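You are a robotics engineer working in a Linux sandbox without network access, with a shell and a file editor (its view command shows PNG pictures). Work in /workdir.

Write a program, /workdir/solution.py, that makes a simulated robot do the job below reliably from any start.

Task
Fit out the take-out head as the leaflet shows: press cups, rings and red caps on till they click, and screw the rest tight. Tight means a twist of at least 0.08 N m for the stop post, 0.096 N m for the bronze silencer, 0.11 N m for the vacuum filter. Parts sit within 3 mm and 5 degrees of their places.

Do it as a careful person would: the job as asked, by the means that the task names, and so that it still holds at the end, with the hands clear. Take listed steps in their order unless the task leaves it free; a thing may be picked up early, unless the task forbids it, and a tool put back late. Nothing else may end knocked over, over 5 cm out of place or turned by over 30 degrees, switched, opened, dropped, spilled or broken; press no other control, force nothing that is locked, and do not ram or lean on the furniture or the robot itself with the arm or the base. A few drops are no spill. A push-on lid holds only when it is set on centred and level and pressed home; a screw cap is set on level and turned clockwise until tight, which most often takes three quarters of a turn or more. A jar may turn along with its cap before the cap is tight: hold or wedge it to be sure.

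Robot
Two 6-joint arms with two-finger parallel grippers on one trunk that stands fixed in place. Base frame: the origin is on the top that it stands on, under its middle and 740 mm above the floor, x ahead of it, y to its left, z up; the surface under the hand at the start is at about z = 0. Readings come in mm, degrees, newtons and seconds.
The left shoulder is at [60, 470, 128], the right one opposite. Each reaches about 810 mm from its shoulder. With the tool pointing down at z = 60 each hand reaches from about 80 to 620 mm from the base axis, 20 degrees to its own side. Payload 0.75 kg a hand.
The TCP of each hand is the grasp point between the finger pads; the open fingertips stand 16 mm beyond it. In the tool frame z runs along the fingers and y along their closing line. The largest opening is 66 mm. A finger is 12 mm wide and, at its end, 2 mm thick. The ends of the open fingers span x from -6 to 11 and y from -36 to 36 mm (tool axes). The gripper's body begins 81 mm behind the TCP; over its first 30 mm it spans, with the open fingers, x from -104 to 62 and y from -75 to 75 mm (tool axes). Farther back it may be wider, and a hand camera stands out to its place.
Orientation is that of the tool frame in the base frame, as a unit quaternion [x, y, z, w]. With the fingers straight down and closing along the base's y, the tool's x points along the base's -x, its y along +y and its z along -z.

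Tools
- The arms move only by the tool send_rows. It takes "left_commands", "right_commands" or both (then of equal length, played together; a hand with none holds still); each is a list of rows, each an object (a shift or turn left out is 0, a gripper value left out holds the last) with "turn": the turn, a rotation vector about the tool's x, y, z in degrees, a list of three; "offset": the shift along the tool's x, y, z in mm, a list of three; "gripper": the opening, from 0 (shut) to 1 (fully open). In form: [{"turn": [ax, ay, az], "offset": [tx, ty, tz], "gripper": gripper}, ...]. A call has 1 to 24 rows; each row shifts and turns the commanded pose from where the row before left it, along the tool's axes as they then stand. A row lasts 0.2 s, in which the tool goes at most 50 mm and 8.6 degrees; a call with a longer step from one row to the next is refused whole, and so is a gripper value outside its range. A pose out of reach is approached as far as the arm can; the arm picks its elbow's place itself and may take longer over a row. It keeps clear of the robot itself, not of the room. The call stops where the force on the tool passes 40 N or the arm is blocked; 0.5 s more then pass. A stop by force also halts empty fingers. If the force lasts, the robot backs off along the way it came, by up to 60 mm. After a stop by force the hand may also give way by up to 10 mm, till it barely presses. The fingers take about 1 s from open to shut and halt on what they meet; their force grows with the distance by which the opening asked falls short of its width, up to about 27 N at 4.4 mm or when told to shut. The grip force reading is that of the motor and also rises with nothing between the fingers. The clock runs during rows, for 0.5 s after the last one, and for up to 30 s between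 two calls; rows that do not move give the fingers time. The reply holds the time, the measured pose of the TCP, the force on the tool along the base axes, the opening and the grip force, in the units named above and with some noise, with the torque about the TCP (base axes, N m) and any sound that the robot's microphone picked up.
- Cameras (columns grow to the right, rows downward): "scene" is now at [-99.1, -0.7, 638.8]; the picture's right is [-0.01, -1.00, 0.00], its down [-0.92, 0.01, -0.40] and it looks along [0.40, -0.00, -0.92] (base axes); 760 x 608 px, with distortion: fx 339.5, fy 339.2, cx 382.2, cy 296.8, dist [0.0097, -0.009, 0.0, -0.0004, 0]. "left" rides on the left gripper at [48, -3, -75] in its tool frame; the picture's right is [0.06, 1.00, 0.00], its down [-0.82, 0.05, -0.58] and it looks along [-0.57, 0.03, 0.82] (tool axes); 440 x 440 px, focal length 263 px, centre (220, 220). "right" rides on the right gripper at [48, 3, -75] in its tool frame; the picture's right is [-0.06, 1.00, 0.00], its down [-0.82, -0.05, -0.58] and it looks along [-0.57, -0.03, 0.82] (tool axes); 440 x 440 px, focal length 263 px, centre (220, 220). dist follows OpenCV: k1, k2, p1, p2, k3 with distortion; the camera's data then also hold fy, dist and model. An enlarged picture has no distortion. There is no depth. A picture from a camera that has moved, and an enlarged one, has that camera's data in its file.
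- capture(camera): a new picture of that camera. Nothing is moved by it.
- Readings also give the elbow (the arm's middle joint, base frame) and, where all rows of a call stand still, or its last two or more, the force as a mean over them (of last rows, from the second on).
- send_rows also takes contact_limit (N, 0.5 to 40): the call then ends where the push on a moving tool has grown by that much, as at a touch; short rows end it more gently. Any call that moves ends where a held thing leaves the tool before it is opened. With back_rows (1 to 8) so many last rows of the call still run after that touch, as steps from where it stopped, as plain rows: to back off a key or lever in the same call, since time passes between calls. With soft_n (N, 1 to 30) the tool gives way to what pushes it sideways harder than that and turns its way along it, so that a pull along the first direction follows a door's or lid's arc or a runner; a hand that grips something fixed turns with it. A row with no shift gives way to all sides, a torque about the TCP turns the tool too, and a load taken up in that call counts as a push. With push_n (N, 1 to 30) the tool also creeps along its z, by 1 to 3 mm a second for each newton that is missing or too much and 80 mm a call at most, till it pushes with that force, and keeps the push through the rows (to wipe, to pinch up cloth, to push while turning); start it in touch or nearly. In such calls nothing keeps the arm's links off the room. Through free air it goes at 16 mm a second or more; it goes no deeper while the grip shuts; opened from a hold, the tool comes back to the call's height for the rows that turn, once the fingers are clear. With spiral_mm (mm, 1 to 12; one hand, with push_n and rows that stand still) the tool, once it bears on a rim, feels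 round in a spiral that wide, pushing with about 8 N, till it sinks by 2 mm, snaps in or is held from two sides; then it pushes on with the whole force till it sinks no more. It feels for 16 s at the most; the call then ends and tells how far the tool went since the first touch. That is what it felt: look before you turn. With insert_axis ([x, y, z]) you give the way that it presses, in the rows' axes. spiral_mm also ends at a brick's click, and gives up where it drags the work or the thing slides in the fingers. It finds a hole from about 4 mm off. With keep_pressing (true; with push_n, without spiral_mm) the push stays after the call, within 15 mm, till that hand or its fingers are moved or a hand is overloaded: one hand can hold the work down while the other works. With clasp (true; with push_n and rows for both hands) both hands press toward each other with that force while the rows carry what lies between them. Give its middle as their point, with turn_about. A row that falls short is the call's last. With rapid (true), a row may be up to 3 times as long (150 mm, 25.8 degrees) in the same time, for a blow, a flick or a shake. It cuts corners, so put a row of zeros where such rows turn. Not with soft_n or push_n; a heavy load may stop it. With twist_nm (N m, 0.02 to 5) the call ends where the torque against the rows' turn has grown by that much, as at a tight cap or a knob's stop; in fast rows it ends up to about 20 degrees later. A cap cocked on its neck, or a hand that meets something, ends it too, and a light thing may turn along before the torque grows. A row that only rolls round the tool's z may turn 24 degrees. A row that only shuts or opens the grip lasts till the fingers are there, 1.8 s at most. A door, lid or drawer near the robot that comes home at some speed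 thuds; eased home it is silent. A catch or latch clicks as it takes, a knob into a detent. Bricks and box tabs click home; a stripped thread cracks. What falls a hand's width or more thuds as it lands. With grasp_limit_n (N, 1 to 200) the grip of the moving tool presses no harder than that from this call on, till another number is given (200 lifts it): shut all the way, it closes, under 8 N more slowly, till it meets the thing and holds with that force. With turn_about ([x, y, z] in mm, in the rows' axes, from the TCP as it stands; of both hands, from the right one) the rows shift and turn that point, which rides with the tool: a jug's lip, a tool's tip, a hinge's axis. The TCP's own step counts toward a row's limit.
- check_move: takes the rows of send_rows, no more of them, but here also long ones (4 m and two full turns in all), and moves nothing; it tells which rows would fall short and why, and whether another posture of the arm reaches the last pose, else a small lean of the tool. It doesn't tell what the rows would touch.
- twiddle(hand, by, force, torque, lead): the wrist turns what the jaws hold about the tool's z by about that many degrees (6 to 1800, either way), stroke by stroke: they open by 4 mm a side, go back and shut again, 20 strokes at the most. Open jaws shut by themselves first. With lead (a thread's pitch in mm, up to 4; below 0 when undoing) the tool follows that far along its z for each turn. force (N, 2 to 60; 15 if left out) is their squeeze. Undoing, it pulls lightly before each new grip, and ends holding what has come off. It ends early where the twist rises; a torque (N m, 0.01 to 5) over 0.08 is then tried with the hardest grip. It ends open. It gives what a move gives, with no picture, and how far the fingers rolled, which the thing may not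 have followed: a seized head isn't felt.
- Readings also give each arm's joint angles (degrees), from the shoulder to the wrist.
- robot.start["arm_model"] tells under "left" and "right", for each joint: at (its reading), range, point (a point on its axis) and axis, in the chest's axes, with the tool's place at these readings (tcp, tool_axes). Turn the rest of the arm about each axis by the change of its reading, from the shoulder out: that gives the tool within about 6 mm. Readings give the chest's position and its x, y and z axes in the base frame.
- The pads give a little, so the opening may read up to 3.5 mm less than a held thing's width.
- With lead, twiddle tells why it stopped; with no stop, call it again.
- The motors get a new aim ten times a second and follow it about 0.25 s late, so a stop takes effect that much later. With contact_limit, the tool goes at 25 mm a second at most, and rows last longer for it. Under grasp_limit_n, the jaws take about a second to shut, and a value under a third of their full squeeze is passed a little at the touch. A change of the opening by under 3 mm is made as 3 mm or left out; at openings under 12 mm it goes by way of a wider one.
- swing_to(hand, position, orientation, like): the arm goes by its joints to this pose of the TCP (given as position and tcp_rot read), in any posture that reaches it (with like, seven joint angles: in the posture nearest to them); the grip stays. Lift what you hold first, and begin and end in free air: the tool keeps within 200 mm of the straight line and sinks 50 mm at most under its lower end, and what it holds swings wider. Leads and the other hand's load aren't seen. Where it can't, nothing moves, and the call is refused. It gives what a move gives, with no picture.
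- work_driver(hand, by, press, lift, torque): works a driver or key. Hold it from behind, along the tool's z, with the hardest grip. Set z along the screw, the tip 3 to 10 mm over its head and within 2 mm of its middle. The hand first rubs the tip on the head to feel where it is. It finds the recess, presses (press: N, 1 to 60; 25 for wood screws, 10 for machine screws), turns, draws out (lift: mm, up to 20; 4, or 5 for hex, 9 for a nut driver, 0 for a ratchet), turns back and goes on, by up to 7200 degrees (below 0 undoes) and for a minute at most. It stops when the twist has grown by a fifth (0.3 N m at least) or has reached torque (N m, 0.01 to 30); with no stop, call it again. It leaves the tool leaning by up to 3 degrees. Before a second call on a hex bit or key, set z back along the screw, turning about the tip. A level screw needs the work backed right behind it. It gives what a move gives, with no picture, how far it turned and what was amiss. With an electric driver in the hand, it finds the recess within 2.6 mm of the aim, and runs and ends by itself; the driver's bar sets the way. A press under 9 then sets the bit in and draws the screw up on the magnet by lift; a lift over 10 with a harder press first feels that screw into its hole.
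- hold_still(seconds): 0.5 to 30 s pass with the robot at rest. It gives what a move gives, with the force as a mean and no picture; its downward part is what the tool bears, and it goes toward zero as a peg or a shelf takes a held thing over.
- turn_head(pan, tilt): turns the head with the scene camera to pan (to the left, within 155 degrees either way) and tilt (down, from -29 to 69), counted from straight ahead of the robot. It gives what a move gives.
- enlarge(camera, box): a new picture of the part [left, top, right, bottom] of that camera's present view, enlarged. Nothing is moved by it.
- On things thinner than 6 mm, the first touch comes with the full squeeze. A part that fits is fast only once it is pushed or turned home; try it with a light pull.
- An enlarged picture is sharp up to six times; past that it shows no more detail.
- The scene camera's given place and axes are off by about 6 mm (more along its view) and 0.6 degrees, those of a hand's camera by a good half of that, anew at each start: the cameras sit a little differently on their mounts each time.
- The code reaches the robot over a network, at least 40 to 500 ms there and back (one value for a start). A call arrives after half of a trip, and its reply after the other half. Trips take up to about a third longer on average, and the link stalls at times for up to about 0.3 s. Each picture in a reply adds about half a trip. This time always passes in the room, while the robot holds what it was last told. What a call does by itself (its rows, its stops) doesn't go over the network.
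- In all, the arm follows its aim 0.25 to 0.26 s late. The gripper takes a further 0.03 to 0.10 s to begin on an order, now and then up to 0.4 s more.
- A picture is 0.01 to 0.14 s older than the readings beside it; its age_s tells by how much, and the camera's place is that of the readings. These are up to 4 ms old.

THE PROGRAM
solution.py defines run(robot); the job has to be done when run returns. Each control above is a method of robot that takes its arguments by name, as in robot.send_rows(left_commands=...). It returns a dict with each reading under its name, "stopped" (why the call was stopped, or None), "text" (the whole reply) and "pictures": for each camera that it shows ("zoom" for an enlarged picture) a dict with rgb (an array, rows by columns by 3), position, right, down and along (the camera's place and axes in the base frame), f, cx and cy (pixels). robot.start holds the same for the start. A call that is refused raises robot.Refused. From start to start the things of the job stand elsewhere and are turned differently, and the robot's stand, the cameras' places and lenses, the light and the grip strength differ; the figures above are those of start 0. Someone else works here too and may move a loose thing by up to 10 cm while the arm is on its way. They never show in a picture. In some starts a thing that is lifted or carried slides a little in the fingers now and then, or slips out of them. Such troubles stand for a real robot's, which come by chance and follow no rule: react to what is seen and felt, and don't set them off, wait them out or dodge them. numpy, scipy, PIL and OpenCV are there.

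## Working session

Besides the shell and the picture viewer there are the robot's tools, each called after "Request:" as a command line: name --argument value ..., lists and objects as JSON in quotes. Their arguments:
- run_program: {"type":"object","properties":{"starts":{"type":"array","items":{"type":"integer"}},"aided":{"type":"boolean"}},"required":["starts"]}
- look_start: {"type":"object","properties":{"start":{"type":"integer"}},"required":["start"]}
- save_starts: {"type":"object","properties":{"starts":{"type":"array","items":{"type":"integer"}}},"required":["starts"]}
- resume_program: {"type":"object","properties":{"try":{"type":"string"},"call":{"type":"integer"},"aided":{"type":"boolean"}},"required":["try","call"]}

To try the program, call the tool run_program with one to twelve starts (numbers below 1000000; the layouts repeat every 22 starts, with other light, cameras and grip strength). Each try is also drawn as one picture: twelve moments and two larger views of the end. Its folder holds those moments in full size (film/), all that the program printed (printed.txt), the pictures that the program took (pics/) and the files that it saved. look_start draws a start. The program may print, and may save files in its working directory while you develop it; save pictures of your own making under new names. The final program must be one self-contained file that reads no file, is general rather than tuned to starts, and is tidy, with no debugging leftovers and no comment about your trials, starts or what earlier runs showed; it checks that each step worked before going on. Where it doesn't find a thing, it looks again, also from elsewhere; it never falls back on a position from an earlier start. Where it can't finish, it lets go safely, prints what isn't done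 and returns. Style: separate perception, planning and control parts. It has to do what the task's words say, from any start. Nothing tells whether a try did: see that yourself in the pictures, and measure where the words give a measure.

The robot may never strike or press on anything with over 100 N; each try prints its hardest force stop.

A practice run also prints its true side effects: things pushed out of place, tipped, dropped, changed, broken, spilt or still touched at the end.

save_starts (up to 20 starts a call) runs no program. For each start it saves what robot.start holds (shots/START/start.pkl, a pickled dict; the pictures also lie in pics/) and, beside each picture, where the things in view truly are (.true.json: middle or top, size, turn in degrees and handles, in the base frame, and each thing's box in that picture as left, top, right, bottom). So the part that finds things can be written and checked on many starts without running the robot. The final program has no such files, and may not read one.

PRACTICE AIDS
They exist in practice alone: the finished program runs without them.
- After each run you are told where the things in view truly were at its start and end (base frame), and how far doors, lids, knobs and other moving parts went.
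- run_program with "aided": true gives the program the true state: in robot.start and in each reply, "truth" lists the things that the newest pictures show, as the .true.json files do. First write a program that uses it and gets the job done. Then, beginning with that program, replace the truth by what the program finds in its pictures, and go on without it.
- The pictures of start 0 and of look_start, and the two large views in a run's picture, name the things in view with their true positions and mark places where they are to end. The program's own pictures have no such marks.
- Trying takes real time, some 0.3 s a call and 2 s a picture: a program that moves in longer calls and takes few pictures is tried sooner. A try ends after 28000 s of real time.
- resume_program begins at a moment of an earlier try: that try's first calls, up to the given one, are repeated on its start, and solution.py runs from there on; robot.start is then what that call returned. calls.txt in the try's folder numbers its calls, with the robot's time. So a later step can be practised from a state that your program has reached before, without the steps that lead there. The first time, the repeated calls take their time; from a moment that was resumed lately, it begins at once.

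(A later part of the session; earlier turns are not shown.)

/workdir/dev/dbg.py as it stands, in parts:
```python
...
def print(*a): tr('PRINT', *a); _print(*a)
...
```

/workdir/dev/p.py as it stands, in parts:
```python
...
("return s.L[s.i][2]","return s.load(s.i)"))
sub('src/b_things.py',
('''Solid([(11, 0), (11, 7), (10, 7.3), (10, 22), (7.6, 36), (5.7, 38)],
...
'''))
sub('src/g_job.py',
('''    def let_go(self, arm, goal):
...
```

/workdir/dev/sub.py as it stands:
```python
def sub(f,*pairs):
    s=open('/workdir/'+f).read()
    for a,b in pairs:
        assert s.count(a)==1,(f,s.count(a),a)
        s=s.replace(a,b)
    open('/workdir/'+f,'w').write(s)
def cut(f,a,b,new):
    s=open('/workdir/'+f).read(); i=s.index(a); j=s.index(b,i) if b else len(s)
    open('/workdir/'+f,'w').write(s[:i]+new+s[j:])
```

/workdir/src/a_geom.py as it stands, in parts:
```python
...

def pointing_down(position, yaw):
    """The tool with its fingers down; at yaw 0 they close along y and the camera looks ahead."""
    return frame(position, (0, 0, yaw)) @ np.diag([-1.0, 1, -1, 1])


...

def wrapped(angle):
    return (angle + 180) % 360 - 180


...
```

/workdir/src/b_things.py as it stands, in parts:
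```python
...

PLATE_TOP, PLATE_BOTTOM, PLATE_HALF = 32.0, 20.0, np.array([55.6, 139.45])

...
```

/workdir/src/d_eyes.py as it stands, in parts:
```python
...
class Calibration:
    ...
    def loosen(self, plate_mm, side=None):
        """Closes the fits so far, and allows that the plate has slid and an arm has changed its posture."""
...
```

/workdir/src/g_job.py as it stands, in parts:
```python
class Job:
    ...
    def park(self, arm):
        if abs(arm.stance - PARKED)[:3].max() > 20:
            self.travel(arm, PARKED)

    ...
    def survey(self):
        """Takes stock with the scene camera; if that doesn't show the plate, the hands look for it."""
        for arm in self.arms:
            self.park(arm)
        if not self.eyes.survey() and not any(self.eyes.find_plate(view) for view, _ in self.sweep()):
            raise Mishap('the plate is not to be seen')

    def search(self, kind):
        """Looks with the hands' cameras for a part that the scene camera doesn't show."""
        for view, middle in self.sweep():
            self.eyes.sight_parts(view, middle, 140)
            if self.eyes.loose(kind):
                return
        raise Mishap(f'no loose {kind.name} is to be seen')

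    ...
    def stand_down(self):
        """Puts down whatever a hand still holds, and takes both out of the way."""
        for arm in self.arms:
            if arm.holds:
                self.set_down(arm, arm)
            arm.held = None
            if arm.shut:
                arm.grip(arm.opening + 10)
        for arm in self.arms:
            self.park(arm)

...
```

```bash
cd /workdir; python3 - <<'E'
import sys; sys.path.insert(0,'dev')
from sub import sub,cut
cut('src/a_geom.py','def pointing_down','def wrapped','')
sub('src/b_things.py',('PLATE_TOP, PLATE_BOTTOM, PLATE_HALF = 32.0, 20.0, np','PLATE_TOP, PLATE_HALF = 32.0, np'))
sub('src/g_job.py',
('''        """Puts down whatever a hand still holds, and takes both out of the way."""
        for arm in self.arms:
            if arm.holds:
''','''        """Puts down whatever a hand still holds, after a look for a free place, and takes both out of the way."""
        for arm in self.arms:
            if arm.holds:
                self.park(arm)
                self.eyes.survey()
'''))
E
cat > dev/f_plate.py <<'E'


_line_up0 = Job.line_up
_shifts = {1: (70, 50, 0), 5: (-30, -90, 10), 8: (60, -60, -12), 11: (25, 30, 5), 13: (20, 95, 0)}
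def _line_up(self, arm, site, roll):
    k = self.eyes.sites.index(site)
    if k in _shifts:
        print('FAULT plate belief shifted', k, _shifts[k])
        c = self.calibration
        c.state[c.PLATE] += _shifts.pop(k)
        c.loosen(0)
    return _line_up0(self, arm, site, roll)
Job.line_up = _line_up
E
./b.sh dev/f_plate.py; tail -30 dev/dbg.py | head -20 | cut -c1-160
```

```text
wrap(Job, 'fit', before=lambda j, s: '=========== %s %s t=%.0f' % (s.kind.name, (s.x, s.y), [e[2]['t'] for e in LOG if 't' in e[2]][-1]))
wrap(Job, 'pick', before=lambda j, p, s, t: pp(p), after=lambda a, j, p, s, t: '%s w %.1f held %s pivot %.0f' % (a.side, a.opening, a.held.pose[:3, 3], pivot_of
wrap(Job, 'set_down', before=lambda j, a, t: '%s for %s' % (a.side, t.side), after=lambda r, *a: pp(r))
wrap(Job, 'reachable', after=lambda r, j, o: '%s roll %.0f lean %.0f place %s clr %.1f cost %.1f rank %d' % (r[0].side, r[1].roll, r[1].lean, r[1].place, r[1].c
for _n in ('press_again', 'screw_again', 'search'): wrap(Job, _n, before=lambda *a: '')
wrap(None, 'plan_stroke', after=lambda r, *a: r)
wrap(None, 'plan_route', after=lambda r, room, ch, sh, s, g: 'n %d clr %.0f to %s' % (len(r), room.clearance(tools_at(ch, r), sh).min(), g.round()))
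wrap(Eyes, 'survey', after=lambda r, e: 'plate %s leaflet %s\n      %s' % (e.calibration.state[30:], None if e.leaflet is None else step_of(e.leaflet)[[0, 1, 5]
wrap(Eyes, 'sight_plate', after=lambda r, e, v, *a, **k: '%s %s %s plate %s %s' % (v.camera, r, lastfit(), e.calibration.state[30:], e.calibration.offsets(v.cam
wrap(Eyes, 'sight_fingers', after=lambda r, e, v, *a: lastfit())
wrap(Eyes, 'sight_around', after=lambda r, e, v, p: '%s moved %s n=%d' % (pp(r), r.middle - p.middle, len(e.parts)))
wrap(Eyes, 'sight_again', after=lambda r, e, v, p: pp(p) + ' ' + lastfit())
wrap(Eyes, 'sight_held', after=lambda r, e, v, a: '%s foot %s pivot %.1f %s' % (r, a.held.pose[:3, 3], pivot_of(a.held), lastfit()))
wrap(Eyes, 'sight_fitted', after=lambda r, e, v, s: 'gap %.2f best %.2f' % (r, max([f[-1] for f in FITS[-3:]], key=lambda f: f.match).support))
wrap(Arm, 'settle', after=lambda r, a, g, *b, **k: 'miss %s drift %s' % (a.tool[:3, 3] - g[:3, 3], a.drift))
wrap(Arm, 'bear', after=lambda r, a, g, **k: '%s %s F %s w %.1f' % ({n: round(float(v), 1) for n, v in k.items()}, a.tool[:3, 3] - g[:3, 3], LOG[-1][2][a.side +
wrap(Arm, 'roll', after=lambda r, a, g, **k: '%.0f roll %.0f tz %.2f z %.1f w %.1f' % (g, a.stance[3], a.twist, a.tool[2, 3], a.opening))
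_print = print
def print(*a): tr('PRINT', *a); _print(*a)
_run = run
```

Request:
run_program --starts '[0,3,8]'

```text
start 0: the program ran to its end; ended at 1518 s after 921 calls; force stops 0; side effects: none; picture: runs/040_start0/film.png
truly, at the start (base frame, mm): take-out head plate middle [144.0, -1.0, 25.0], turned -98.0 degrees; suction cup middle [362.0, 200.0, 13.0], turned -55.0 degrees; centring ring middle [143.0, -203.0, 18.0], turned -83.0 degrees; suction cup middle [129.0, 252.0, 13.0], turned -112.0 degrees; centring ring middle [127.0, -278.0, 18.0], turned -79.0 degrees; suction cup middle [307.0, 150.0, 13.0], turned -70.0 degrees; centring ring middle [199.0, -272.0, 18.0], turned -95.0 degrees; suction cup middle [230.0, 175.0, 13.0], turned -91.0 degrees; centring ring middle [252.0, -345.0, 18.0], turned -75.0 degrees; blanking cap middle [183.0, 224.0, 10.0], turned -83.0 degrees; stop post middle [49.0, 195.0, 21.0], turned -124.0 degrees; blanking cap middle [265.0, 135.0, 10.0], turned -91.0 degrees; stop post middle [141.0, 174.0, 21.0], turned -116.0 degrees; bronze silencer middle [212.0, -215.0, 19.0], turned -57.0 degrees; vacuum filter middle [207.0, 333.0, 20.0], turned -93.0 degrees; leaflet middle [468.0, -148.0, 133.0], turned -108.0 degrees
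truly, at the end (base frame, mm): take-out head plate middle [147.0, -1.0, 25.0], turned -98.0 degrees; suction cup middle [134.0, 104.0, 52.0], turned -92.0 degrees; centring ring middle [105.0, -98.0, 50.0], turned -72.0 degrees; suction cup middle [124.0, 36.0, 52.0], turned -117.0 degrees; centring ring middle [124.0, 36.0, 50.0], turned -51.0 degrees; suction cup middle [114.0, -31.0, 52.0], turned -153.0 degrees; centring ring middle [114.0, -31.0, 50.0], turned -67.0 degrees; suction cup middle [105.0, -98.0, 52.0], turned -78.0 degrees; centring ring middle [134.0, 104.0, 50.0], turned -56.0 degrees; blanking cap middle [186.0, 15.0, 42.0], turned -91.0 degrees; stop post middle [200.0, 116.0, 53.0], turned 47.0 degrees; blanking cap middle [180.0, -28.0, 42.0], turned -112.0 degrees; stop post middle [165.0, -129.0, 53.0], turned 68.0 degrees; bronze silencer middle [172.0, -78.0, 51.0], turned 112.0 degrees; vacuum filter middle [193.0, 63.0, 52.0], turned 27.0 degrees; insulating tape middle [580.0, -570.0, 10.0], turned -90.0 degrees
Setback: the suction cup is not where it was
FAULT plate belief shifted 1 (70, 50, 0)
Setback: the plate is not where it was
FAULT plate belief shifted 5 (-30, -90, 10)
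Setback: the plate is not where it was
FAULT plate belief shifted 8 (60, -60, -12)
Setback: the left arm does not get to its goal
The bronze silencer took a twist of 0.18 N m; 0.096 are needed.
FAULT plate belief shifted 11 (25, 30, 5)
The vacuum filter took a twist of 0.27 N m; 0.11 are needed.
The stop post took a twist of 0.21 N m; 0.08 are needed.
FAULT plate belief shifted 13 (20, 95, 0)
Setback: the plate is not where it was
The stop post took a twist of 0.16 N m; 0.08 are needed.
The take-out head is fitted out.
cpu 96 s

start 3: the program ran to its end; ended at 1679 s after 914 calls; force stops 0; side effects: none; picture: runs/040_start3/film.png
truly, at the start (base frame, mm): take-out head plate middle [180.0, -80.0, 25.0], turned -66.0 degrees; suction cup middle [233.0, 369.0, 13.0], turned -61.0 degrees; centring ring middle [152.0, -288.0, 18.0], turned -87.0 degrees; suction cup middle [316.0, 278.0, 13.0], turned -110.0 degrees; centring ring middle [67.0, -341.0, 18.0], turned -92.0 degrees; suction cup middle [265.0, 267.0, 13.0], turned -120.0 degrees; centring ring middle [220.0, -276.0, 18.0], turned -64.0 degrees; suction cup middle [246.0, 161.0, 13.0], turned -119.0 degrees; centring ring middle [282.0, -377.0, 18.0], turned -123.0 degrees; blanking cap middle [322.0, 190.0, 10.0], turned -72.0 degrees; stop post middle [146.0, 213.0, 21.0], turned -63.0 degrees; blanking cap middle [117.0, 161.0, 10.0], turned -91.0 degrees; stop post middle [1.0, 120.0, 21.0], turned -107.0 degrees; bronze silencer middle [71.0, -268.0, 19.0], turned -98.0 degrees; vacuum filter middle [45.0, 164.0, 20.0], turned -87.0 degrees; insulating tape middle [580.0, -570.0, 10.0], turned -90.0 degrees
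truly, at the end (base frame, mm): take-out head plate middle [186.0, -79.0, 25.0], turned -66.0 degrees; suction cup middle [119.0, 3.0, 52.0], turned -115.0 degrees; centring ring middle [119.0, 3.0, 50.0], turned -59.0 degrees; suction cup middle [146.0, -59.0, 52.0], turned -156.0 degrees; centring ring middle [174.0, -121.0, 50.0], turned -102.0 degrees; suction cup middle [174.0, -121.0, 52.0], turned 172.0 degrees; centring ring middle [201.0, -184.0, 50.0], turned -48.0 degrees; suction cup middle [201.0, -184.0, 52.0], turned -177.0 degrees; centring ring middle [146.0, -59.0, 50.0], turned -35.0 degrees; blanking cap middle [228.0, -85.0, 42.0], turned -51.0 degrees; stop post middle [169.0, 49.0, 53.0], turned 84.0 degrees; blanking cap middle [210.0, -44.0, 42.0], turned -69.0 degrees; stop post middle [269.0, -178.0, 53.0], turned 27.0 degrees; bronze silencer middle [248.0, -130.0, 51.0], turned 27.0 degrees; vacuum filter middle [191.0, 0.0, 52.0], turned 84.0 degrees; insulating tape middle [580.0, -570.0, 10.0], turned -90.0 degrees
FAULT plate belief shifted 1 (70, 50, 0)
Setback: the plate is not where it was
FAULT plate belief shifted 5 (-30, -90, 10)
Setback: the plate is not where it was
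FAULT plate belief shifted 8 (60, -60, -12)
Setback: the plate is not where it was
The bronze silencer took a twist of 0.21 N m; 0.096 are needed.
FAULT plate belief shifted 11 (25, 30, 5)
The vacuum filter took a twist of 0.33 N m; 0.11 are needed.
The stop post took a twist of 0.14 N m; 0.08 are needed.
FAULT plate belief shifted 13 (20, 95, 0)
Setback: the plate is not where it was
The stop post took a twist of 0.14 N m; 0.08 are needed.
The take-out head is fitted out.
cpu 94 s

start 8: the program ran to its end; ended at 1645 s after 964 calls; force stops 0; side effects: none; picture: runs/040_start8/film.png
truly, at the start (base frame, mm): take-out head plate middle [179.0, 61.0, 25.0], turned -99.0 degrees; suction cup middle [213.0, 458.0, 13.0], turned -66.0 degrees; centring ring middle [183.0, -187.0, 18.0], turned -88.0 degrees; suction cup middle [371.0, 302.0, 13.0], turned -89.0 degrees; centring ring middle [184.0, -249.0, 18.0], turned -115.0 degrees; suction cup middle [120.0, 309.0, 13.0], turned -69.0 degrees; centring ring middle [243.0, -153.0, 18.0], turned -82.0 degrees; suction cup middle [292.0, 266.0, 13.0], turned -87.0 degrees; centring ring middle [176.0, -315.0, 18.0], turned -103.0 degrees; blanking cap middle [147.0, 252.0, 10.0], turned -129.0 degrees; stop post middle [30.0, 210.0, 21.0], turned -85.0 degrees; blanking cap middle [192.0, 244.0, 10.0], turned -108.0 degrees; stop post middle [61.0, 155.0, 21.0], turned -104.0 degrees; bronze silencer middle [12.0, -77.0, 19.0], turned -85.0 degrees; vacuum filter middle [71.0, 271.0, 20.0], turned -109.0 degrees; insulating tape middle [580.0, -470.0, 10.0], turned -90.0 degrees
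truly, at the end (base frame, mm): take-out head plate middle [182.0, 59.0, 25.0], turned -99.0 degrees; suction cup middle [170.0, 164.0, 52.0], turned -131.0 degrees; centring ring middle [139.0, -38.0, 50.0], turned -74.0 degrees; suction cup middle [160.0, 97.0, 52.0], turned -154.0 degrees; centring ring middle [149.0, 29.0, 50.0], turned -96.0 degrees; suction cup middle [149.0, 29.0, 52.0], turned -93.0 degrees; centring ring middle [170.0, 164.0, 50.0], turned 131.0 degrees; suction cup middle [139.0, -38.0, 52.0], turned -173.0 degrees; centring ring middle [160.0, 97.0, 50.0], turned 94.0 degrees; blanking cap middle [221.0, 75.0, 42.0], turned -130.0 degrees; stop post middle [237.0, 176.0, 53.0], turned 101.0 degrees; blanking cap middle [214.0, 31.0, 42.0], turned -136.0 degrees; stop post middle [199.0, -69.0, 53.0], turned -137.0 degrees; bronze silencer middle [207.0, -18.0, 51.0], turned -35.0 degrees; vacuum filter middle [229.0, 122.0, 52.0], turned 65.0 degrees; insulating tape middle [580.0, -470.0, 10.0], turned -90.0 degrees
FAULT plate belief shifted 1 (70, 50, 0)
Setback: the plate is not where it was
FAULT plate belief shifted 5 (-30, -90, 10)
Setback: the plate is not where it was
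FAULT plate belief shifted 8 (60, -60, -12)
Setback: the plate is not where it was
The bronze silencer took a twist of 0.18 N m; 0.096 are needed.
FAULT plate belief shifted 11 (25, 30, 5)
Setback: the plate is not where it was
The vacuum filter took a twist of 0.18 N m; 0.11 are needed.
The stop post took a twist of 0.16 N m; 0.08 are needed.
FAULT plate belief shifted 13 (20, 95, 0)
Setback: the plate is not where it was
The stop post took a twist of 0.14 N m; 0.08 are needed.
The take-out head is fitted out.
cpu 104 s
```

```bash
cd /workdir; grep -n -A10 "FAULT plate belief shifted 8" runs/040_start0/trace.txt | cut -c1-210; python3 - <<'E'
import re,glob,numpy as np
S=[]
for p in ('035','037','038','039'):
    for f in glob.glob(f'runs/{p}_start*/trace.txt'):
        for l in open(f):
            m=re.search(r'#(\d+) sight_plate (left|right) (\w+) sup ([\d.]+) len (\d+) m (\d+)',l)
            if m: S.append((float(m[4]),int(m[5]),int(m[6]),m[3]=='True',f[5:-10],m[1]))
S.sort(); print(len(S)); print(*S[:12],sep='\n'); print(np.percentile([s[0] for s in S],[1,5,50]))
print(*sorted(S,key=lambda s:s[2])[:6],sep='\n')
E
```

```text
495:PRINT FAULT plate belief shifted 8 (60, -60, -12)
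496-   #534 plan_route n 9 clr 43 to [587. -73. 135.   0.   0.   0.]
497-PRINT Setback: the left arm does not get to its goal
498-   #541 plan_route n 23 clr 37 to [230.   0. 230.   0.   0.   0.]
499-   #545 sight_plate scene True sup 0.96 len 755 m 1087 w 1.00 step [ 0.11  0.72  0.32 -0.11  0.27 -0.4 ] plate [142.19   0.73  -8.4 ] 
500-   #545 survey plate [142.19   0.73  -8.4 ] leaflet [ 380. -120.  -18.]
501-      cap q1.00 [181.2 226.2   9.9]
502-      silencer q1.00 [ 211.1 -213.2   19.2]
503-      filter q1.00 [205.5 335.1  20. ]
504-      post q1.00 [ 46.9 196.9  20.9]
505-      post q1.00 [139.7 176.1  20.8]
1754
(0.79, 325, 371, True, '035_start457', '554')
(0.8, 325, 372, True, '039_start1118', '615')
(0.81, 160, 239, True, '038_start895', '435')
(0.81, 317, 402, True, '039_start1112', '25')
(0.82, 119, 225, True, '035_start451', '691')
(0.83, 127, 229, True, '039_start1119', '715')
(0.84, 88, 129, True, '037_start670', '86')
(0.84, 190, 200, True, '035_start452', '715')
(0.84, 319, 376, True, '038_start888', '25')
(0.84, 325, 397, True, '035_start452', '25')
(0.84, 343, 418, True, '035_start458', '597')
(0.85, 184, 238, True, '037_start669', '145')
[0.8653 0.91   0.98  ]
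(1.0, 71, 91, True, '039_start1110', '248')
(0.93, 68, 96, True, '037_start670', '268')
(1.0, 78, 98, True, '035_start452', '430')
(1.0, 77, 100, True, '035_start443', '263')
(0.97, 91, 103, True, '039_start883', '265')
(1.0, 86, 103, True, '037_start663', '283')
```

```bash
cd /workdir; cat src/*.py > solution.py; cp solution.py clean_final.py; python3 -c "import solution; print(solution.run)"; grep -c "FAULT\|TRACE\|pickle" solution.py; sed -n 50,70p solution.py; md5sum solution.py
```

```text
<function run at 0x7fe28bd4da80>
0
    return frame((0, 0, height)) @ pose


def between(start, end, share):
    pose = start @ frame(turn=step_of(inv(start) @ end)[3:] * share)
    pose[:3, 3] = start[:3, 3] + (end[:3, 3] - start[:3, 3]) * share
    return pose


def wrapped(angle):
    return (angle + 180) % 360 - 180


def unit(vectors):
    return vectors / np.maximum(norm(vectors, axis=-1, keepdims=True), 1e-9)


class Chain:
    """The six joints of an arm."""
    JOINTS = [0, 1, 3, 4, 5, 6]

8bfd7e8ce743e4ced30409c280342dc4  solution.py
```

Request:
run_program --starts '[50600,50602,50604,50606,50608,50610,50612,50614,50616,50618,50620]'

```text
start 50600: the program ran to its end; ended at 1219 s after 790 calls; force stops 0; side effects: none; picture: runs/041_start50600/film.png
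truly, at the start (base frame, mm): take-out head plate middle [144.0, -1.0, 25.0], turned -98.0 degrees; suction cup middle [362.0, 200.0, 13.0], turned -55.0 degrees; centring ring middle [143.0, -203.0, 18.0], turned -83.0 degrees; suction cup middle [129.0, 252.0, 13.0], turned -112.0 degrees; centring ring middle [127.0, -278.0, 18.0], turned -79.0 degrees; suction cup middle [307.0, 150.0, 13.0], turned -70.0 degrees; centring ring middle [199.0, -272.0, 18.0], turned -96.0 degrees; suction cup middle [230.0, 175.0, 13.0], turned -91.0 degrees; centring ring middle [252.0, -345.0, 18.0], turned -75.0 degrees; blanking cap middle [183.0, 224.0, 10.0], turned -83.0 degrees; stop post middle [49.0, 195.0, 21.0], turned -124.0 degrees; blanking cap middle [265.0, 135.0, 10.0], turned -91.0 degrees; stop post middle [141.0, 174.0, 21.0], turned -116.0 degrees; bronze silencer middle [212.0, -215.0, 19.0], turned -57.0 degrees; vacuum filter middle [207.0, 333.0, 20.0], turned -93.0 degrees; leaflet middle [468.0, -149.0, 133.0], turned -108.0 degrees
truly, at the end (base frame, mm): take-out head plate middle [146.0, -2.0, 25.0], turned -97.0 degrees; suction cup middle [122.0, 35.0, 52.0], turned -93.0 degrees; centring ring middle [105.0, -100.0, 50.0], turned -72.0 degrees; suction cup middle [113.0, -33.0, 52.0], turned -119.0 degrees; centring ring middle [113.0, -33.0, 50.0], turned -51.0 degrees; suction cup middle [105.0, -100.0, 52.0], turned -91.0 degrees; centring ring middle [122.0, 35.0, 50.0], turned -67.0 degrees; suction cup middle [131.0, 102.0, 52.0], turned 70.0 degrees; centring ring middle [131.0, 102.0, 50.0], turned -56.0 degrees; blanking cap middle [184.0, 15.0, 42.0], turned -77.0 degrees; stop post middle [197.0, 116.0, 53.0], turned 51.0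 degrees; blanking cap middle [178.0, -29.0, 42.0], turned -110.0 degrees; stop post middle [165.0, -130.0, 53.0], turned 54.0 degrees; bronze silencer middle [172.0, -78.0, 51.0], turned 108.0 degrees; vacuum filter middle [190.0, 62.0, 52.0], turned 28.0 degrees; insulating tape middle [580.0, -570.0, 10.0], turned -90.0 degrees
Setback: the suction cup is not between the fingers
The bronze silencer took a twist of 0.19 N m; 0.096 are needed.
The vacuum filter took a twist of 0.22 N m; 0.11 are needed.
The stop post took a twist of 0.22 N m; 0.08 are needed.
The stop post took a twist of 0.15 N m; 0.08 are needed.
The take-out head is fitted out.

start 50602: the program ran to its end; ended at 1225 s after 698 calls; force stops 0; side effects: none; picture: runs/041_start50602/film.png
truly, at the start (base frame, mm): take-out head plate middle [171.0, 8.0, 25.0], turned -78.0 degrees; suction cup middle [202.0, 422.0, 13.0], turned -80.0 degrees; centring ring middle [126.0, -229.0, 18.0], turned -57.0 degrees; suction cup middle [210.0, 319.0, 13.0], turned -64.0 degrees; centring ring middle [51.0, -339.0, 18.0], turned -58.0 degrees; suction cup middle [220.0, 266.0, 13.0], turned -90.0 degrees; centring ring middle [249.0, -194.0, 18.0], turned -116.0 degrees; suction cup middle [300.0, 90.0, 13.0], turned -115.0 degrees; centring ring middle [244.0, -270.0, 18.0], turned -102.0 degrees; blanking cap middle [135.0, 289.0, 10.0], turned -109.0 degrees; stop post middle [70.0, 197.0, 21.0], turned -116.0 degrees; blanking cap middle [230.0, 187.0, 10.0], turned -123.0 degrees; stop post middle [101.0, 246.0, 21.0], turned -97.0 degrees; bronze silencer middle [62.0, -264.0, 19.0], turned -96.0 degrees; vacuum filter middle [75.0, 319.0, 20.0], turned -96.0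 degrees; insulating tape middle [580.0, -520.0, 10.0], turned -90.0 degrees
truly, at the end (base frame, mm): take-out head plate middle [174.0, 8.0, 25.0], turned -78.0 degrees; suction cup middle [125.0, 102.0, 52.0], turned -141.0 degrees; centring ring middle [154.0, -31.0, 50.0], turned -54.0 degrees; suction cup middle [140.0, 35.0, 52.0], turned -97.0 degrees; centring ring middle [125.0, 102.0, 50.0], turned -92.0 degrees; suction cup middle [154.0, -31.0, 52.0], turned -116.0 degrees; centring ring middle [168.0, -98.0, 50.0], turned -97.0 degrees; suction cup middle [168.0, -98.0, 52.0], turned -108.0 degrees; centring ring middle [140.0, 35.0, 50.0], turned -76.0 degrees; blanking cap middle [205.0, 37.0, 42.0], turned -84.0 degrees; stop post middle [235.0, -106.0, 53.0], turned 58.0 degrees; blanking cap middle [214.0, -6.0, 42.0], turned -138.0 degrees; stop post middle [183.0, 137.0, 53.0], turned 63.0 degrees; bronze silencer middle [224.0, -55.0, 51.0], turned 31.0 degrees; vacuum filter middle [194.0, 84.0, 52.0], turned 70.0 degrees; insulating tape middle [580.0, -520.0, 10.0], turned -90.0 degrees
The bronze silencer took a twist of 0.18 N m; 0.096 are needed.
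The vacuum filter took a twist of 0.20 N m; 0.11 are needed.
The stop post took a twist of 0.12 N m; 0.08 are needed.
The stop post took a twist of 0.15 N m; 0.08 are needed.
The take-out head is fitted out.

start 50604: the program ran to its end; ended at 1359 s after 754 calls; force stops 0; side effects: none; picture: runs/041_start50604/film.png
truly, at the start (base frame, mm): take-out head plate middle [169.0, -45.0, 25.0], turned -80.0 degrees; suction cup middle [275.0, 348.0, 13.0], turned -86.0 degrees; centring ring middle [190.0, -264.0, 18.0], turned -92.0 degrees; suction cup middle [245.0, 308.0, 13.0], turned -98.0 degrees; centring ring middle [80.0, -342.0, 18.0], turned -58.0 degrees; suction cup middle [240.0, 228.0, 13.0], turned -104.0 degrees; centring ring middle [284.0, -277.0, 18.0], turned -78.0 degrees; suction cup middle [166.0, 136.0, 13.0], turned -91.0 degrees; centring ring middle [170.0, -373.0, 18.0], turned -90.0 degrees; blanking cap middle [81.0, 194.0, 10.0], turned -116.0 degrees; stop post middle [22.0, 202.0, 21.0], turned -113.0 degrees; blanking cap middle [176.0, 216.0, 10.0], turned -99.0 degrees; stop post middle [125.0, 168.0, 21.0], turned -106.0 degrees; bronze silencer middle [106.0, -255.0, 19.0], turned -50.0 degrees; vacuum filter middle [166.0, 284.0, 20.0], turned -53.0 degrees; leaflet middle [409.0, 73.0, 133.0], turned -96.0 degrees
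truly, at the end (base frame, mm): take-out head plate middle [173.0, -43.0, 25.0], turned -79.0 degrees; suction cup middle [126.0, 51.0, 52.0], turned -122.0 degrees; centring ring middle [165.0, -149.0, 50.0], turned -109.0 degrees; suction cup middle [139.0, -15.0, 52.0], turned -93.0 degrees; centring ring middle [139.0, -15.0, 50.0], turned -57.0 degrees; suction cup middle [152.0, -82.0, 52.0], turned 56.0 degrees; centring ring middle [152.0, -82.0, 50.0], turned -41.0 degrees; suction cup middle [165.0, -149.0, 52.0], turned 85.0 degrees; centring ring middle [126.0, 51.0, 50.0], turned -48.0 degrees; blanking cap middle [204.0, -15.0, 42.0], turned -151.0 degrees; stop post middle [185.0, 85.0, 53.0], turned 64.0 degrees; blanking cap middle [212.0, -58.0, 42.0], turned 66.0 degrees; stop post middle [232.0, -158.0, 53.0], turned -162.0 degrees; bronze silencer middle [222.0, -107.0, 51.0], turned 89.0 degrees; vacuum filter middle [195.0, 32.0, 52.0], turned 84.0 degrees; insulating tape middle [580.0, -570.0, 10.0], turned -90.0 degrees
Setback: the centring ring is not where it was
The bronze silencer took a twist of 0.21 N m; 0.096 are needed.
The vacuum filter took a twist of 0.32 N m; 0.11 are needed.
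The stop post took a twist of 0.15 N m; 0.08 are needed.
The stop post took a twist of 0.14 N m; 0.08 are needed.
The take-out head is fitted out.

start 50606: the program ran to its end; ended at 1192 s after 737 calls; force stops 0; side effects: none; picture: runs/041_start50606/film.png
truly, at the start (base frame, mm): take-out head plate middle [166.0, -37.0, 25.0], turned -88.0 degrees; suction cup middle [371.0, 324.0, 13.0], turned -110.0 degrees; centring ring middle [141.0, -253.0, 18.0], turned -65.0 degrees; suction cup middle [256.0, 278.0, 13.0], turned -85.0 degrees; centring ring middle [163.0, -351.0, 18.0], turned -115.0 degrees; suction cup middle [136.0, 235.0, 13.0], turned -98.0 degrees; centring ring middle [266.0, -259.0, 18.0], turned -75.0 degrees; suction cup middle [248.0, 136.0, 13.0], turned -109.0 degrees; centring ring middle [331.0, -356.0, 18.0], turned -112.0 degrees; blanking cap middle [48.0, 182.0, 10.0], turned -93.0 degrees; stop post middle [37.0, 230.0, 21.0], turned -86.0 degrees; blanking cap middle [198.0, 130.0, 10.0], turned -90.0 degrees; stop post middle [87.0, 172.0, 21.0], turned -68.0 degrees; bronze silencer middle [-6.0, -287.0, 19.0], turned -118.0 degrees; vacuum filter middle [94.0, 312.0, 20.0], turned -67.0 degrees; leaflet middle [456.0, 39.0, 133.0], turned -98.0 degrees
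truly, at the end (base frame, mm): take-out head plate middle [170.0, -38.0, 25.0], turned -89.0 degrees; suction cup middle [139.0, 64.0, 52.0], turned 178.0 degrees; centring ring middle [144.0, -140.0, 50.0], turned -59.0 degrees; suction cup middle [141.0, -4.0, 52.0], turned -121.0 degrees; centring ring middle [141.0, -4.0, 50.0], turned -84.0 degrees; suction cup middle [143.0, -72.0, 52.0], turned -72.0 degrees; centring ring middle [143.0, -72.0, 50.0], turned -42.0 degrees; suction cup middle [144.0, -140.0, 52.0], turned -114.0 degrees; centring ring middle [139.0, 64.0, 50.0], turned -53.0 degrees; blanking cap middle [205.0, -15.0, 42.0], turned -135.0 degrees; stop post middle [203.0, 87.0, 53.0], turned 90.0 degrees; blanking cap middle [206.0, -59.0, 42.0], turned -79.0 degrees; stop post middle [209.0, -161.0, 53.0], turned 104.0 degrees; bronze silencer middle [208.0, -109.0, 51.0], turned -2.0 degrees; vacuum filter middle [204.0, 33.0, 52.0], turned 89.0 degrees; insulating tape middle [580.0, -570.0, 10.0], turned -90.0 degrees
The bronze silencer took a twist of 0.18 N m; 0.096 are needed.
The vacuum filter took a twist of 0.23 N m; 0.11 are needed.
The stop post took a twist of 0.15 N m; 0.08 are needed.
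The stop post took a twist of 0.14 N m; 0.08 are needed.
The take-out head is fitted out.

start 50608: the program ran to its end; ended at 1323 s after 751 calls; force stops 0; side effects: none; picture: runs/041_start50608/film.png
truly, at the start (base frame, mm): take-out head plate middle [179.0, 61.0, 25.0], turned -99.0 degrees; suction cup middle [213.0, 458.0, 13.0], turned -66.0 degrees; centring ring middle [183.0, -187.0, 18.0], turned -88.0 degrees; suction cup middle [371.0, 302.0, 13.0], turned -89.0 degrees; centring ring middle [184.0, -249.0, 18.0], turned -115.0 degrees; suction cup middle [120.0, 309.0, 13.0], turned -69.0 degrees; centring ring middle [243.0, -153.0, 18.0], turned -82.0 degrees; suction cup middle [292.0, 266.0, 13.0], turned -87.0 degrees; centring ring middle [176.0, -315.0, 18.0], turned -103.0 degrees; blanking cap middle [147.0, 252.0, 10.0], turned -129.0 degrees; stop post middle [30.0, 210.0, 21.0], turned -85.0 degrees; blanking cap middle [192.0, 244.0, 10.0], turned -108.0 degrees; stop post middle [61.0, 155.0, 21.0], turned -104.0 degrees; bronze silencer middle [12.0, -77.0, 19.0], turned -85.0 degrees; vacuum filter middle [71.0, 271.0, 20.0], turned -109.0 degrees; insulating tape middle [580.0, -470.0, 10.0], turned -90.0 degrees
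truly, at the end (base frame, mm): take-out head plate middle [182.0, 60.0, 25.0], turned -99.0 degrees; suction cup middle [170.0, 165.0, 52.0], turned -132.0 degrees; centring ring middle [138.0, -36.0, 50.0], turned -74.0 degrees; suction cup middle [159.0, 98.0, 52.0], turned -153.0 degrees; centring ring middle [159.0, 98.0, 50.0], turned 77.0 degrees; suction cup middle [149.0, 31.0, 52.0], turned -93.0 degrees; centring ring middle [149.0, 31.0, 50.0], turned -61.0 degrees; suction cup middle [138.0, -36.0, 52.0], turned -173.0 degrees; centring ring middle [170.0, 165.0, 50.0], turned 67.0 degrees; blanking cap middle [221.0, 76.0, 42.0], turned -130.0 degrees; stop post middle [237.0, 177.0, 53.0], turned 102.0 degrees; blanking cap middle [214.0, 33.0, 42.0], turned -136.0 degrees; stop post middle [197.0, -68.0, 53.0], turned -131.0 degrees; bronze silencer middle [206.0, -17.0, 51.0], turned -25.0 degrees; vacuum filter middle [228.0, 123.0, 52.0], turned 63.0 degrees; insulating tape middle [580.0, -470.0, 10.0], turned -90.0 degrees
Setback: right arm: out of reach
The bronze silencer took a twist of 0.18 N m; 0.096 are needed.
The vacuum filter took a twist of 0.20 N m; 0.11 are needed.
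The stop post took a twist of 0.17 N m; 0.08 are needed.
The stop post took a twist of 0.13 N m; 0.08 are needed.
The take-out head is fitted out.

start 50610: the program ran to its end; ended at 1470 s after 732 calls; force stops 0; side effects: none; picture: runs/041_start50610/film.png
truly, at the start (base frame, mm): take-out head plate middle [183.0, -47.0, 25.0], turned -60.0 degrees; suction cup middle [189.0, 312.0, 13.0], turned -67.0 degrees; centring ring middle [158.0, -259.0, 18.0], turned -85.0 degrees; suction cup middle [182.0, 261.0, 13.0], turned -98.0 degrees; centring ring middle [49.0, -274.0, 18.0], turned -95.0 degrees; suction cup middle [289.0, 257.0, 13.0], turned -76.0 degrees; centring ring middle [295.0, -273.0, 18.0], turned -84.0 degrees; suction cup middle [281.0, 170.0, 13.0], turned -55.0 degrees; centring ring middle [223.0, -245.0, 18.0], turned -107.0 degrees; blanking cap middle [233.0, 137.0, 10.0], turned -76.0 degrees; stop post middle [15.0, 184.0, 21.0], turned -77.0 degrees; blanking cap middle [117.0, 211.0, 10.0], turned -119.0 degrees; stop post middle [1.0, 104.0, 21.0], turned -115.0 degrees; bronze silencer middle [124.0, -328.0, 19.0], turned -126.0 degrees; vacuum filter middle [83.0, 310.0, 20.0], turned -107.0 degrees; leaflet middle [471.0, -75.0, 133.0], turned -88.0 degrees
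truly, at the end (base frame, mm): take-out head plate middle [186.0, -45.0, 25.0], turned -60.0 degrees; suction cup middle [110.0, 30.0, 52.0], turned -99.0 degrees; centring ring middle [179.0, -88.0, 50.0], turned -60.0 degrees; suction cup middle [179.0, -88.0, 52.0], turned -94.0 degrees; centring ring middle [145.0, -29.0, 50.0], turned -105.0 degrees; suction cup middle [145.0, -29.0, 52.0], turned -114.0 degrees; centring ring middle [110.0, 30.0, 50.0], turned -39.0 degrees; suction cup middle [213.0, -147.0, 52.0], turned -102.0 degrees; centring ring middle [213.0, -147.0, 50.0], turned -96.0 degrees; blanking cap middle [228.0, -46.0, 42.0], turned -85.0 degrees; stop post middle [155.0, 81.0, 53.0], turned 94.0 degrees; blanking cap middle [206.0, -8.0, 42.0], turned -114.0 degrees; stop post middle [279.0, -134.0, 53.0], turned 19.0 degrees; bronze silencer middle [253.0, -89.0, 51.0], turned 25.0 degrees; vacuum filter middle [182.0, 34.0, 52.0], turned 51.0 degrees; insulating tape middle [580.0, -570.0, 10.0], turned -90.0 degrees
The bronze silencer took a twist of 0.21 N m; 0.096 are needed.
The vacuum filter took a twist of 0.18 N m; 0.11 are needed.
The stop post took a twist of 0.15 N m; 0.08 are needed.
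The stop post took a twist of 0.15 N m; 0.08 are needed.
The take-out head is fitted out.

start 50612: the program ran to its end; ended at 1282 s after 813 calls; force stops 0; side effects: none; picture: runs/041_start50612/film.png
truly, at the start (base frame, mm): take-out head plate middle [178.0, -86.0, 25.0], turned -63.0 degrees; suction cup middle [381.0, 304.0, 13.0], turned -55.0 degrees; centring ring middle [91.0, -286.0, 18.0], turned -122.0 degrees; suction cup middle [270.0, 286.0, 13.0], turned -59.0 degrees; centring ring middle [182.0, -283.0, 18.0], turned -89.0 degrees; suction cup middle [301.0, 236.0, 13.0], turned -73.0 degrees; centring ring middle [282.0, -298.0, 18.0], turned -102.0 degrees; suction cup middle [237.0, 99.0, 13.0], turned -120.0 degrees; centring ring middle [192.0, -365.0, 18.0], turned -121.0 degrees; blanking cap middle [256.0, 173.0, 10.0], turned -70.0 degrees; stop post middle [74.0, 186.0, 21.0], turned -69.0 degrees; blanking cap middle [170.0, 199.0, 10.0], turned -95.0 degrees; stop post middle [25.0, 168.0, 21.0], turned -120.0 degrees; bronze silencer middle [21.0, -244.0, 19.0], turned -69.0 degrees; vacuum filter middle [160.0, 282.0, 20.0], turned -87.0 degrees; leaflet middle [472.0, -37.0, 133.0], turned -104.0 degrees
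truly, at the end (base frame, mm): take-out head plate middle [182.0, -86.0, 25.0], turned -64.0 degrees; suction cup middle [141.0, -68.0, 52.0], turned -81.0 degrees; centring ring middle [171.0, -129.0, 50.0], turned -131.0 degrees; suction cup middle [112.0, -7.0, 52.0], turned -122.0 degrees; centring ring middle [201.0, -190.0, 50.0], turned -83.0 degrees; suction cup middle [171.0, -129.0, 52.0], turned -89.0 degrees; centring ring middle [141.0, -68.0, 50.0], turned -92.0 degrees; suction cup middle [201.0, -190.0, 52.0], turned -126.0 degrees; centring ring middle [112.0, -7.0, 50.0], turned -77.0 degrees; blanking cap middle [224.0, -90.0, 42.0], turned -79.0 degrees; stop post middle [268.0, -182.0, 53.0], turned 123.0 degrees; blanking cap middle [204.0, -50.0, 42.0], turned -102.0 degrees; stop post middle [159.0, 41.0, 53.0], turned 49.0 degrees; bronze silencer middle [245.0, -135.0, 51.0], turned 42.0 degrees; vacuum filter middle [183.0, -7.0, 52.0], turned 51.0 degrees; insulating tape middle [580.0, -570.0, 10.0], turned -90.0 degrees
Setback: the suction cup is not between the fingers
The bronze silencer took a twist of 0.22 N m; 0.096 are needed.
The vacuum filter took a twist of 0.17 N m; 0.11 are needed.
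The stop post took a twist of 0.19 N m; 0.08 are needed.
The stop post took a twist of 0.21 N m; 0.08 are needed.
The take-out head is fitted out.

start 50614: the program ran to its end; ended at 1420 s after 860 calls; force stops 0; side effects: none; picture: runs/041_start50614/film.png
truly, at the start (base frame, mm): take-out head plate middle [163.0, 9.0, 25.0], turned -92.0 degrees; suction cup middle [277.0, 400.0, 13.0], turned -85.0 degrees; centring ring middle [149.0, -188.0, 18.0], turned -85.0 degrees; suction cup middle [329.0, 327.0, 13.0], turned -114.0 degrees; centring ring middle [106.0, -332.0, 18.0], turned -102.0 degrees; suction cup middle [279.0, 309.0, 13.0], turned -79.0 degrees; centring ring middle [212.0, -177.0, 18.0], turned -88.0 degrees; suction cup middle [274.0, 146.0, 13.0], turned -103.0 degrees; centring ring middle [291.0, -257.0, 18.0], turned -112.0 degrees; blanking cap middle [66.0, 240.0, 10.0], turned -115.0 degrees; stop post middle [21.0, 177.0, 21.0], turned -59.0 degrees; blanking cap middle [64.0, 139.0, 10.0], turned -59.0 degrees; stop post middle [107.0, 253.0, 21.0], turned -84.0 degrees; bronze silencer middle [53.0, -199.0, 19.0], turned -87.0 degrees; vacuum filter middle [169.0, 374.0, 20.0], turned -89.0 degrees; insulating tape middle [580.0, -520.0, 10.0], turned -90.0 degrees
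truly, at the end (base frame, mm): take-out head plate middle [166.0, 10.0, 25.0], turned -92.0 degrees; suction cup middle [142.0, 112.0, 52.0], turned -145.0 degrees; centring ring middle [135.0, -91.0, 50.0], turned -50.0 degrees; suction cup middle [139.0, 44.0, 52.0], turned -91.0 degrees; centring ring middle [142.0, 112.0, 50.0], turned 110.0 degrees; suction cup middle [137.0, -24.0, 52.0], turned -168.0 degrees; centring ring middle [137.0, -24.0, 50.0], turned -71.0 degrees; suction cup middle [135.0, -91.0, 52.0], turned -5.0 degrees; centring ring middle [139.0, 44.0, 50.0], turned -74.0 degrees; blanking cap middle [203.0, 30.0, 42.0], turned -54.0 degrees; stop post middle [198.0, -116.0, 53.0], turned -178.0 degrees; blanking cap middle [201.0, -14.0, 42.0], turned -59.0 degrees; stop post middle [206.0, 132.0, 53.0], turned 76.0 degrees; bronze silencer middle [200.0, -64.0, 51.0], turned 43.0 degrees; vacuum filter middle [204.0, 78.0, 52.0], turned -146.0 degrees; insulating tape middle [580.0, -520.0, 10.0], turned -90.0 degrees
The bronze silencer took a twist of 0.18 N m; 0.096 are needed.
The vacuum filter took a twist of 0.17 N m; 0.11 are needed.
The stop post took a twist of 0.18 N m; 0.08 are needed.
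The stop post took a twist of 0.16 N m; 0.08 are needed.
The take-out head is fitted out.

start 50616: the program ran to its end; ended at 1342 s after 771 calls; force stops 0; side effects: none; picture: runs/041_start50616/film.png
truly, at the start (base frame, mm): take-out head plate middle [123.0, -40.0, 25.0], turned -89.0 degrees; suction cup middle [211.0, 356.0, 13.0], turned -113.0 degrees; centring ring middle [270.0, -229.0, 18.0], turned -88.0 degrees; suction cup middle [130.0, 223.0, 13.0], turned -72.0 degrees; centring ring middle [127.0, -260.0, 18.0], turned -128.0 degrees; suction cup middle [294.0, 97.0, 13.0], turned -73.0 degrees; centring ring middle [181.0, -350.0, 18.0], turned -71.0 degrees; suction cup middle [128.0, 173.0, 13.0], turned -94.0 degrees; centring ring middle [341.0, -339.0, 18.0], turned -79.0 degrees; blanking cap middle [57.0, 255.0, 10.0], turned -82.0 degrees; stop post middle [219.0, 115.0, 21.0], turned -60.0 degrees; blanking cap middle [61.0, 185.0, 10.0], turned -70.0 degrees; stop post middle [14.0, 155.0, 21.0], turned -120.0 degrees; bronze silencer middle [42.0, -254.0, 19.0], turned -105.0 degrees; vacuum filter middle [180.0, 283.0, 20.0], turned -106.0 degrees; leaflet middle [433.0, 28.0, 133.0], turned -86.0 degrees
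truly, at the end (base frame, mm): take-out head plate middle [125.0, -39.0, 25.0], turned -90.0 degrees; suction cup middle [96.0, 63.0, 52.0], turned -163.0 degrees; centring ring middle [97.0, -73.0, 50.0], turned -52.0 degrees; suction cup middle [97.0, -5.0, 52.0], turned -89.0 degrees; centring ring middle [98.0, -141.0, 50.0], turned -116.0 degrees; suction cup middle [98.0, -141.0, 52.0], turned -40.0 degrees; centring ring middle [97.0, -5.0, 50.0], turned -29.0 degrees; suction cup middle [97.0, -73.0, 52.0], turned -66.0 degrees; centring ring middle [96.0, 63.0, 50.0], turned -20.0 degrees; blanking cap middle [161.0, -16.0, 42.0], turned -88.0 degrees; stop post middle [162.0, -162.0, 53.0], turned 91.0 degrees; blanking cap middle [161.0, -60.0, 42.0], turned -42.0 degrees; stop post middle [160.0, 86.0, 53.0], turned 42.0 degrees; bronze silencer middle [162.0, -110.0, 51.0], turned 26.0 degrees; vacuum filter middle [161.0, 32.0, 52.0], turned 20.0 degrees; insulating tape middle [580.0, -570.0, 10.0], turned -90.0 degrees
The bronze silencer took a twist of 0.24 N m; 0.096 are needed.
The vacuum filter took a twist of 0.17 N m; 0.11 are needed.
The stop post took a twist of 0.18 N m; 0.08 are needed.
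The stop post took a twist of 0.15 N m; 0.08 are needed.
The take-out head is fitted out.

start 50618: the program ran to its end; ended at 1294 s after 696 calls; force stops 0; side effects: none; picture: runs/041_start50618/film.png
truly, at the start (base frame, mm): take-out head plate middle [177.0, -12.0, 25.0], turned -82.0 degrees; suction cup middle [358.0, 379.0, 13.0], turned -91.0 degrees; centring ring middle [52.0, -230.0, 18.0], turned -59.0 degrees; suction cup middle [198.0, 321.0, 13.0], turned -57.0 degrees; centring ring middle [115.0, -333.0, 18.0], turned -59.0 degrees; suction cup middle [224.0, 168.0, 13.0], turned -107.0 degrees; centring ring middle [229.0, -251.0, 18.0], turned -98.0 degrees; suction cup middle [175.0, 171.0, 13.0], turned -106.0 degrees; centring ring middle [330.0, -195.0, 18.0], turned -103.0 degrees; blanking cap middle [261.0, 291.0, 10.0], turned -51.0 degrees; stop post middle [66.0, 156.0, 21.0], turned -112.0 degrees; blanking cap middle [224.0, 261.0, 10.0], turned -101.0 degrees; stop post middle [55.0, 212.0, 21.0], turned -80.0 degrees; bronze silencer middle [1.0, -156.0, 19.0], turned -96.0 degrees; vacuum filter middle [84.0, 328.0, 20.0], turned -105.0 degrees; leaflet middle [438.0, 119.0, 133.0], turned -105.0 degrees
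truly, at the end (base frame, mm): take-out head plate middle [182.0, -11.0, 25.0], turned -82.0 degrees; suction cup middle [140.0, 86.0, 52.0], turned 178.0 degrees; centring ring middle [159.0, -48.0, 50.0], turned -73.0 degrees; suction cup middle [149.0, 19.0, 52.0], turned -91.0 degrees; centring ring middle [140.0, 86.0, 50.0], turned -31.0 degrees; suction cup middle [159.0, -48.0, 52.0], turned -125.0 degrees; centring ring middle [169.0, -116.0, 50.0], turned -76.0 degrees; suction cup middle [169.0, -116.0, 52.0], turned 39.0 degrees; centring ring middle [149.0, 19.0, 50.0], turned -37.0 degrees; blanking cap middle [215.0, 16.0, 42.0], turned -98.0 degrees; stop post middle [235.0, -128.0, 53.0], turned -121.0 degrees; blanking cap middle [221.0, -27.0, 42.0], turned -119.0 degrees; stop post middle [200.0, 117.0, 53.0], turned 97.0 degrees; bronze silencer middle [228.0, -77.0, 51.0], turned -9.0 degrees; vacuum filter middle [208.0, 64.0, 52.0], turned -119.0 degrees; insulating tape middle [580.0, -520.0, 10.0], turned -90.0 degrees
The bronze silencer took a twist of 0.18 N m; 0.096 are needed.
The vacuum filter took a twist of 0.17 N m; 0.11 are needed.
The stop post took a twist of 0.18 N m; 0.08 are needed.
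The stop post took a twist of 0.14 N m; 0.08 are needed.
The take-out head is fitted out.

start 50620: the program ran to its end; ended at 1181 s after 698 calls; force stops 0; side effects: none; picture: runs/041_start50620/film.png
truly, at the start (base frame, mm): take-out head plate middle [162.0, -11.0, 25.0], turned -75.0 degrees; suction cup middle [235.0, 374.0, 13.0], turned -68.0 degrees; centring ring middle [120.0, -218.0, 18.0], turned -71.0 degrees; suction cup middle [300.0, 311.0, 13.0], turned -58.0 degrees; centring ring middle [98.0, -329.0, 18.0], turned -84.0 degrees; suction cup middle [141.0, 277.0, 13.0], turned -116.0 degrees; centring ring middle [256.0, -207.0, 18.0], turned -84.0 degrees; suction cup middle [262.0, 203.0, 13.0], turned -88.0 degrees; centring ring middle [238.0, -313.0, 18.0], turned -56.0 degrees; blanking cap middle [219.0, 239.0, 10.0], turned -125.0 degrees; stop post middle [30.0, 104.0, 21.0], turned -84.0 degrees; blanking cap middle [159.0, 208.0, 10.0], turned -68.0 degrees; stop post middle [99.0, 170.0, 21.0], turned -123.0 degrees; bronze silencer middle [193.0, -227.0, 19.0], turned -75.0 degrees; vacuum filter middle [76.0, 253.0, 20.0], turned -112.0 degrees; leaflet middle [392.0, 66.0, 133.0], turned -91.0 degrees
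truly, at the end (base frame, mm): take-out head plate middle [167.0, -12.0, 25.0], turned -76.0 degrees; suction cup middle [116.0, 81.0, 52.0], turned -122.0 degrees; centring ring middle [164.0, -117.0, 50.0], turned -74.0 degrees; suction cup middle [132.0, 15.0, 52.0], turned -65.0 degrees; centring ring middle [132.0, 15.0, 50.0], turned -81.0 degrees; suction cup middle [148.0, -51.0, 52.0], turned -131.0 degrees; centring ring middle [148.0, -51.0, 50.0], turned -81.0 degrees; suction cup middle [164.0, -117.0, 52.0], turned 156.0 degrees; centring ring middle [116.0, 81.0, 50.0], turned 135.0 degrees; blanking cap middle [197.0, 18.0, 42.0], turned -145.0 degrees; stop post middle [232.0, -123.0, 53.0], turned -138.0 degrees; blanking cap middle [207.0, -24.0, 42.0], turned -73.0 degrees; stop post middle [172.0, 117.0, 53.0], turned 43.0 degrees; bronze silencer middle [219.0, -73.0, 51.0], turned 75.0 degrees; vacuum filter middle [185.0, 65.0, 52.0], turned 51.0 degrees; insulating tape middle [580.0, -570.0, 10.0], turned -90.0 degrees
The bronze silencer took a twist of 0.23 N m; 0.096 are needed.
The vacuum filter took a twist of 0.19 N m; 0.11 are needed.
The stop post took a twist of 0.14 N m; 0.08 are needed.
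The stop post took a twist of 0.16 N m; 0.08 are needed.
The take-out head is fitted out.
```

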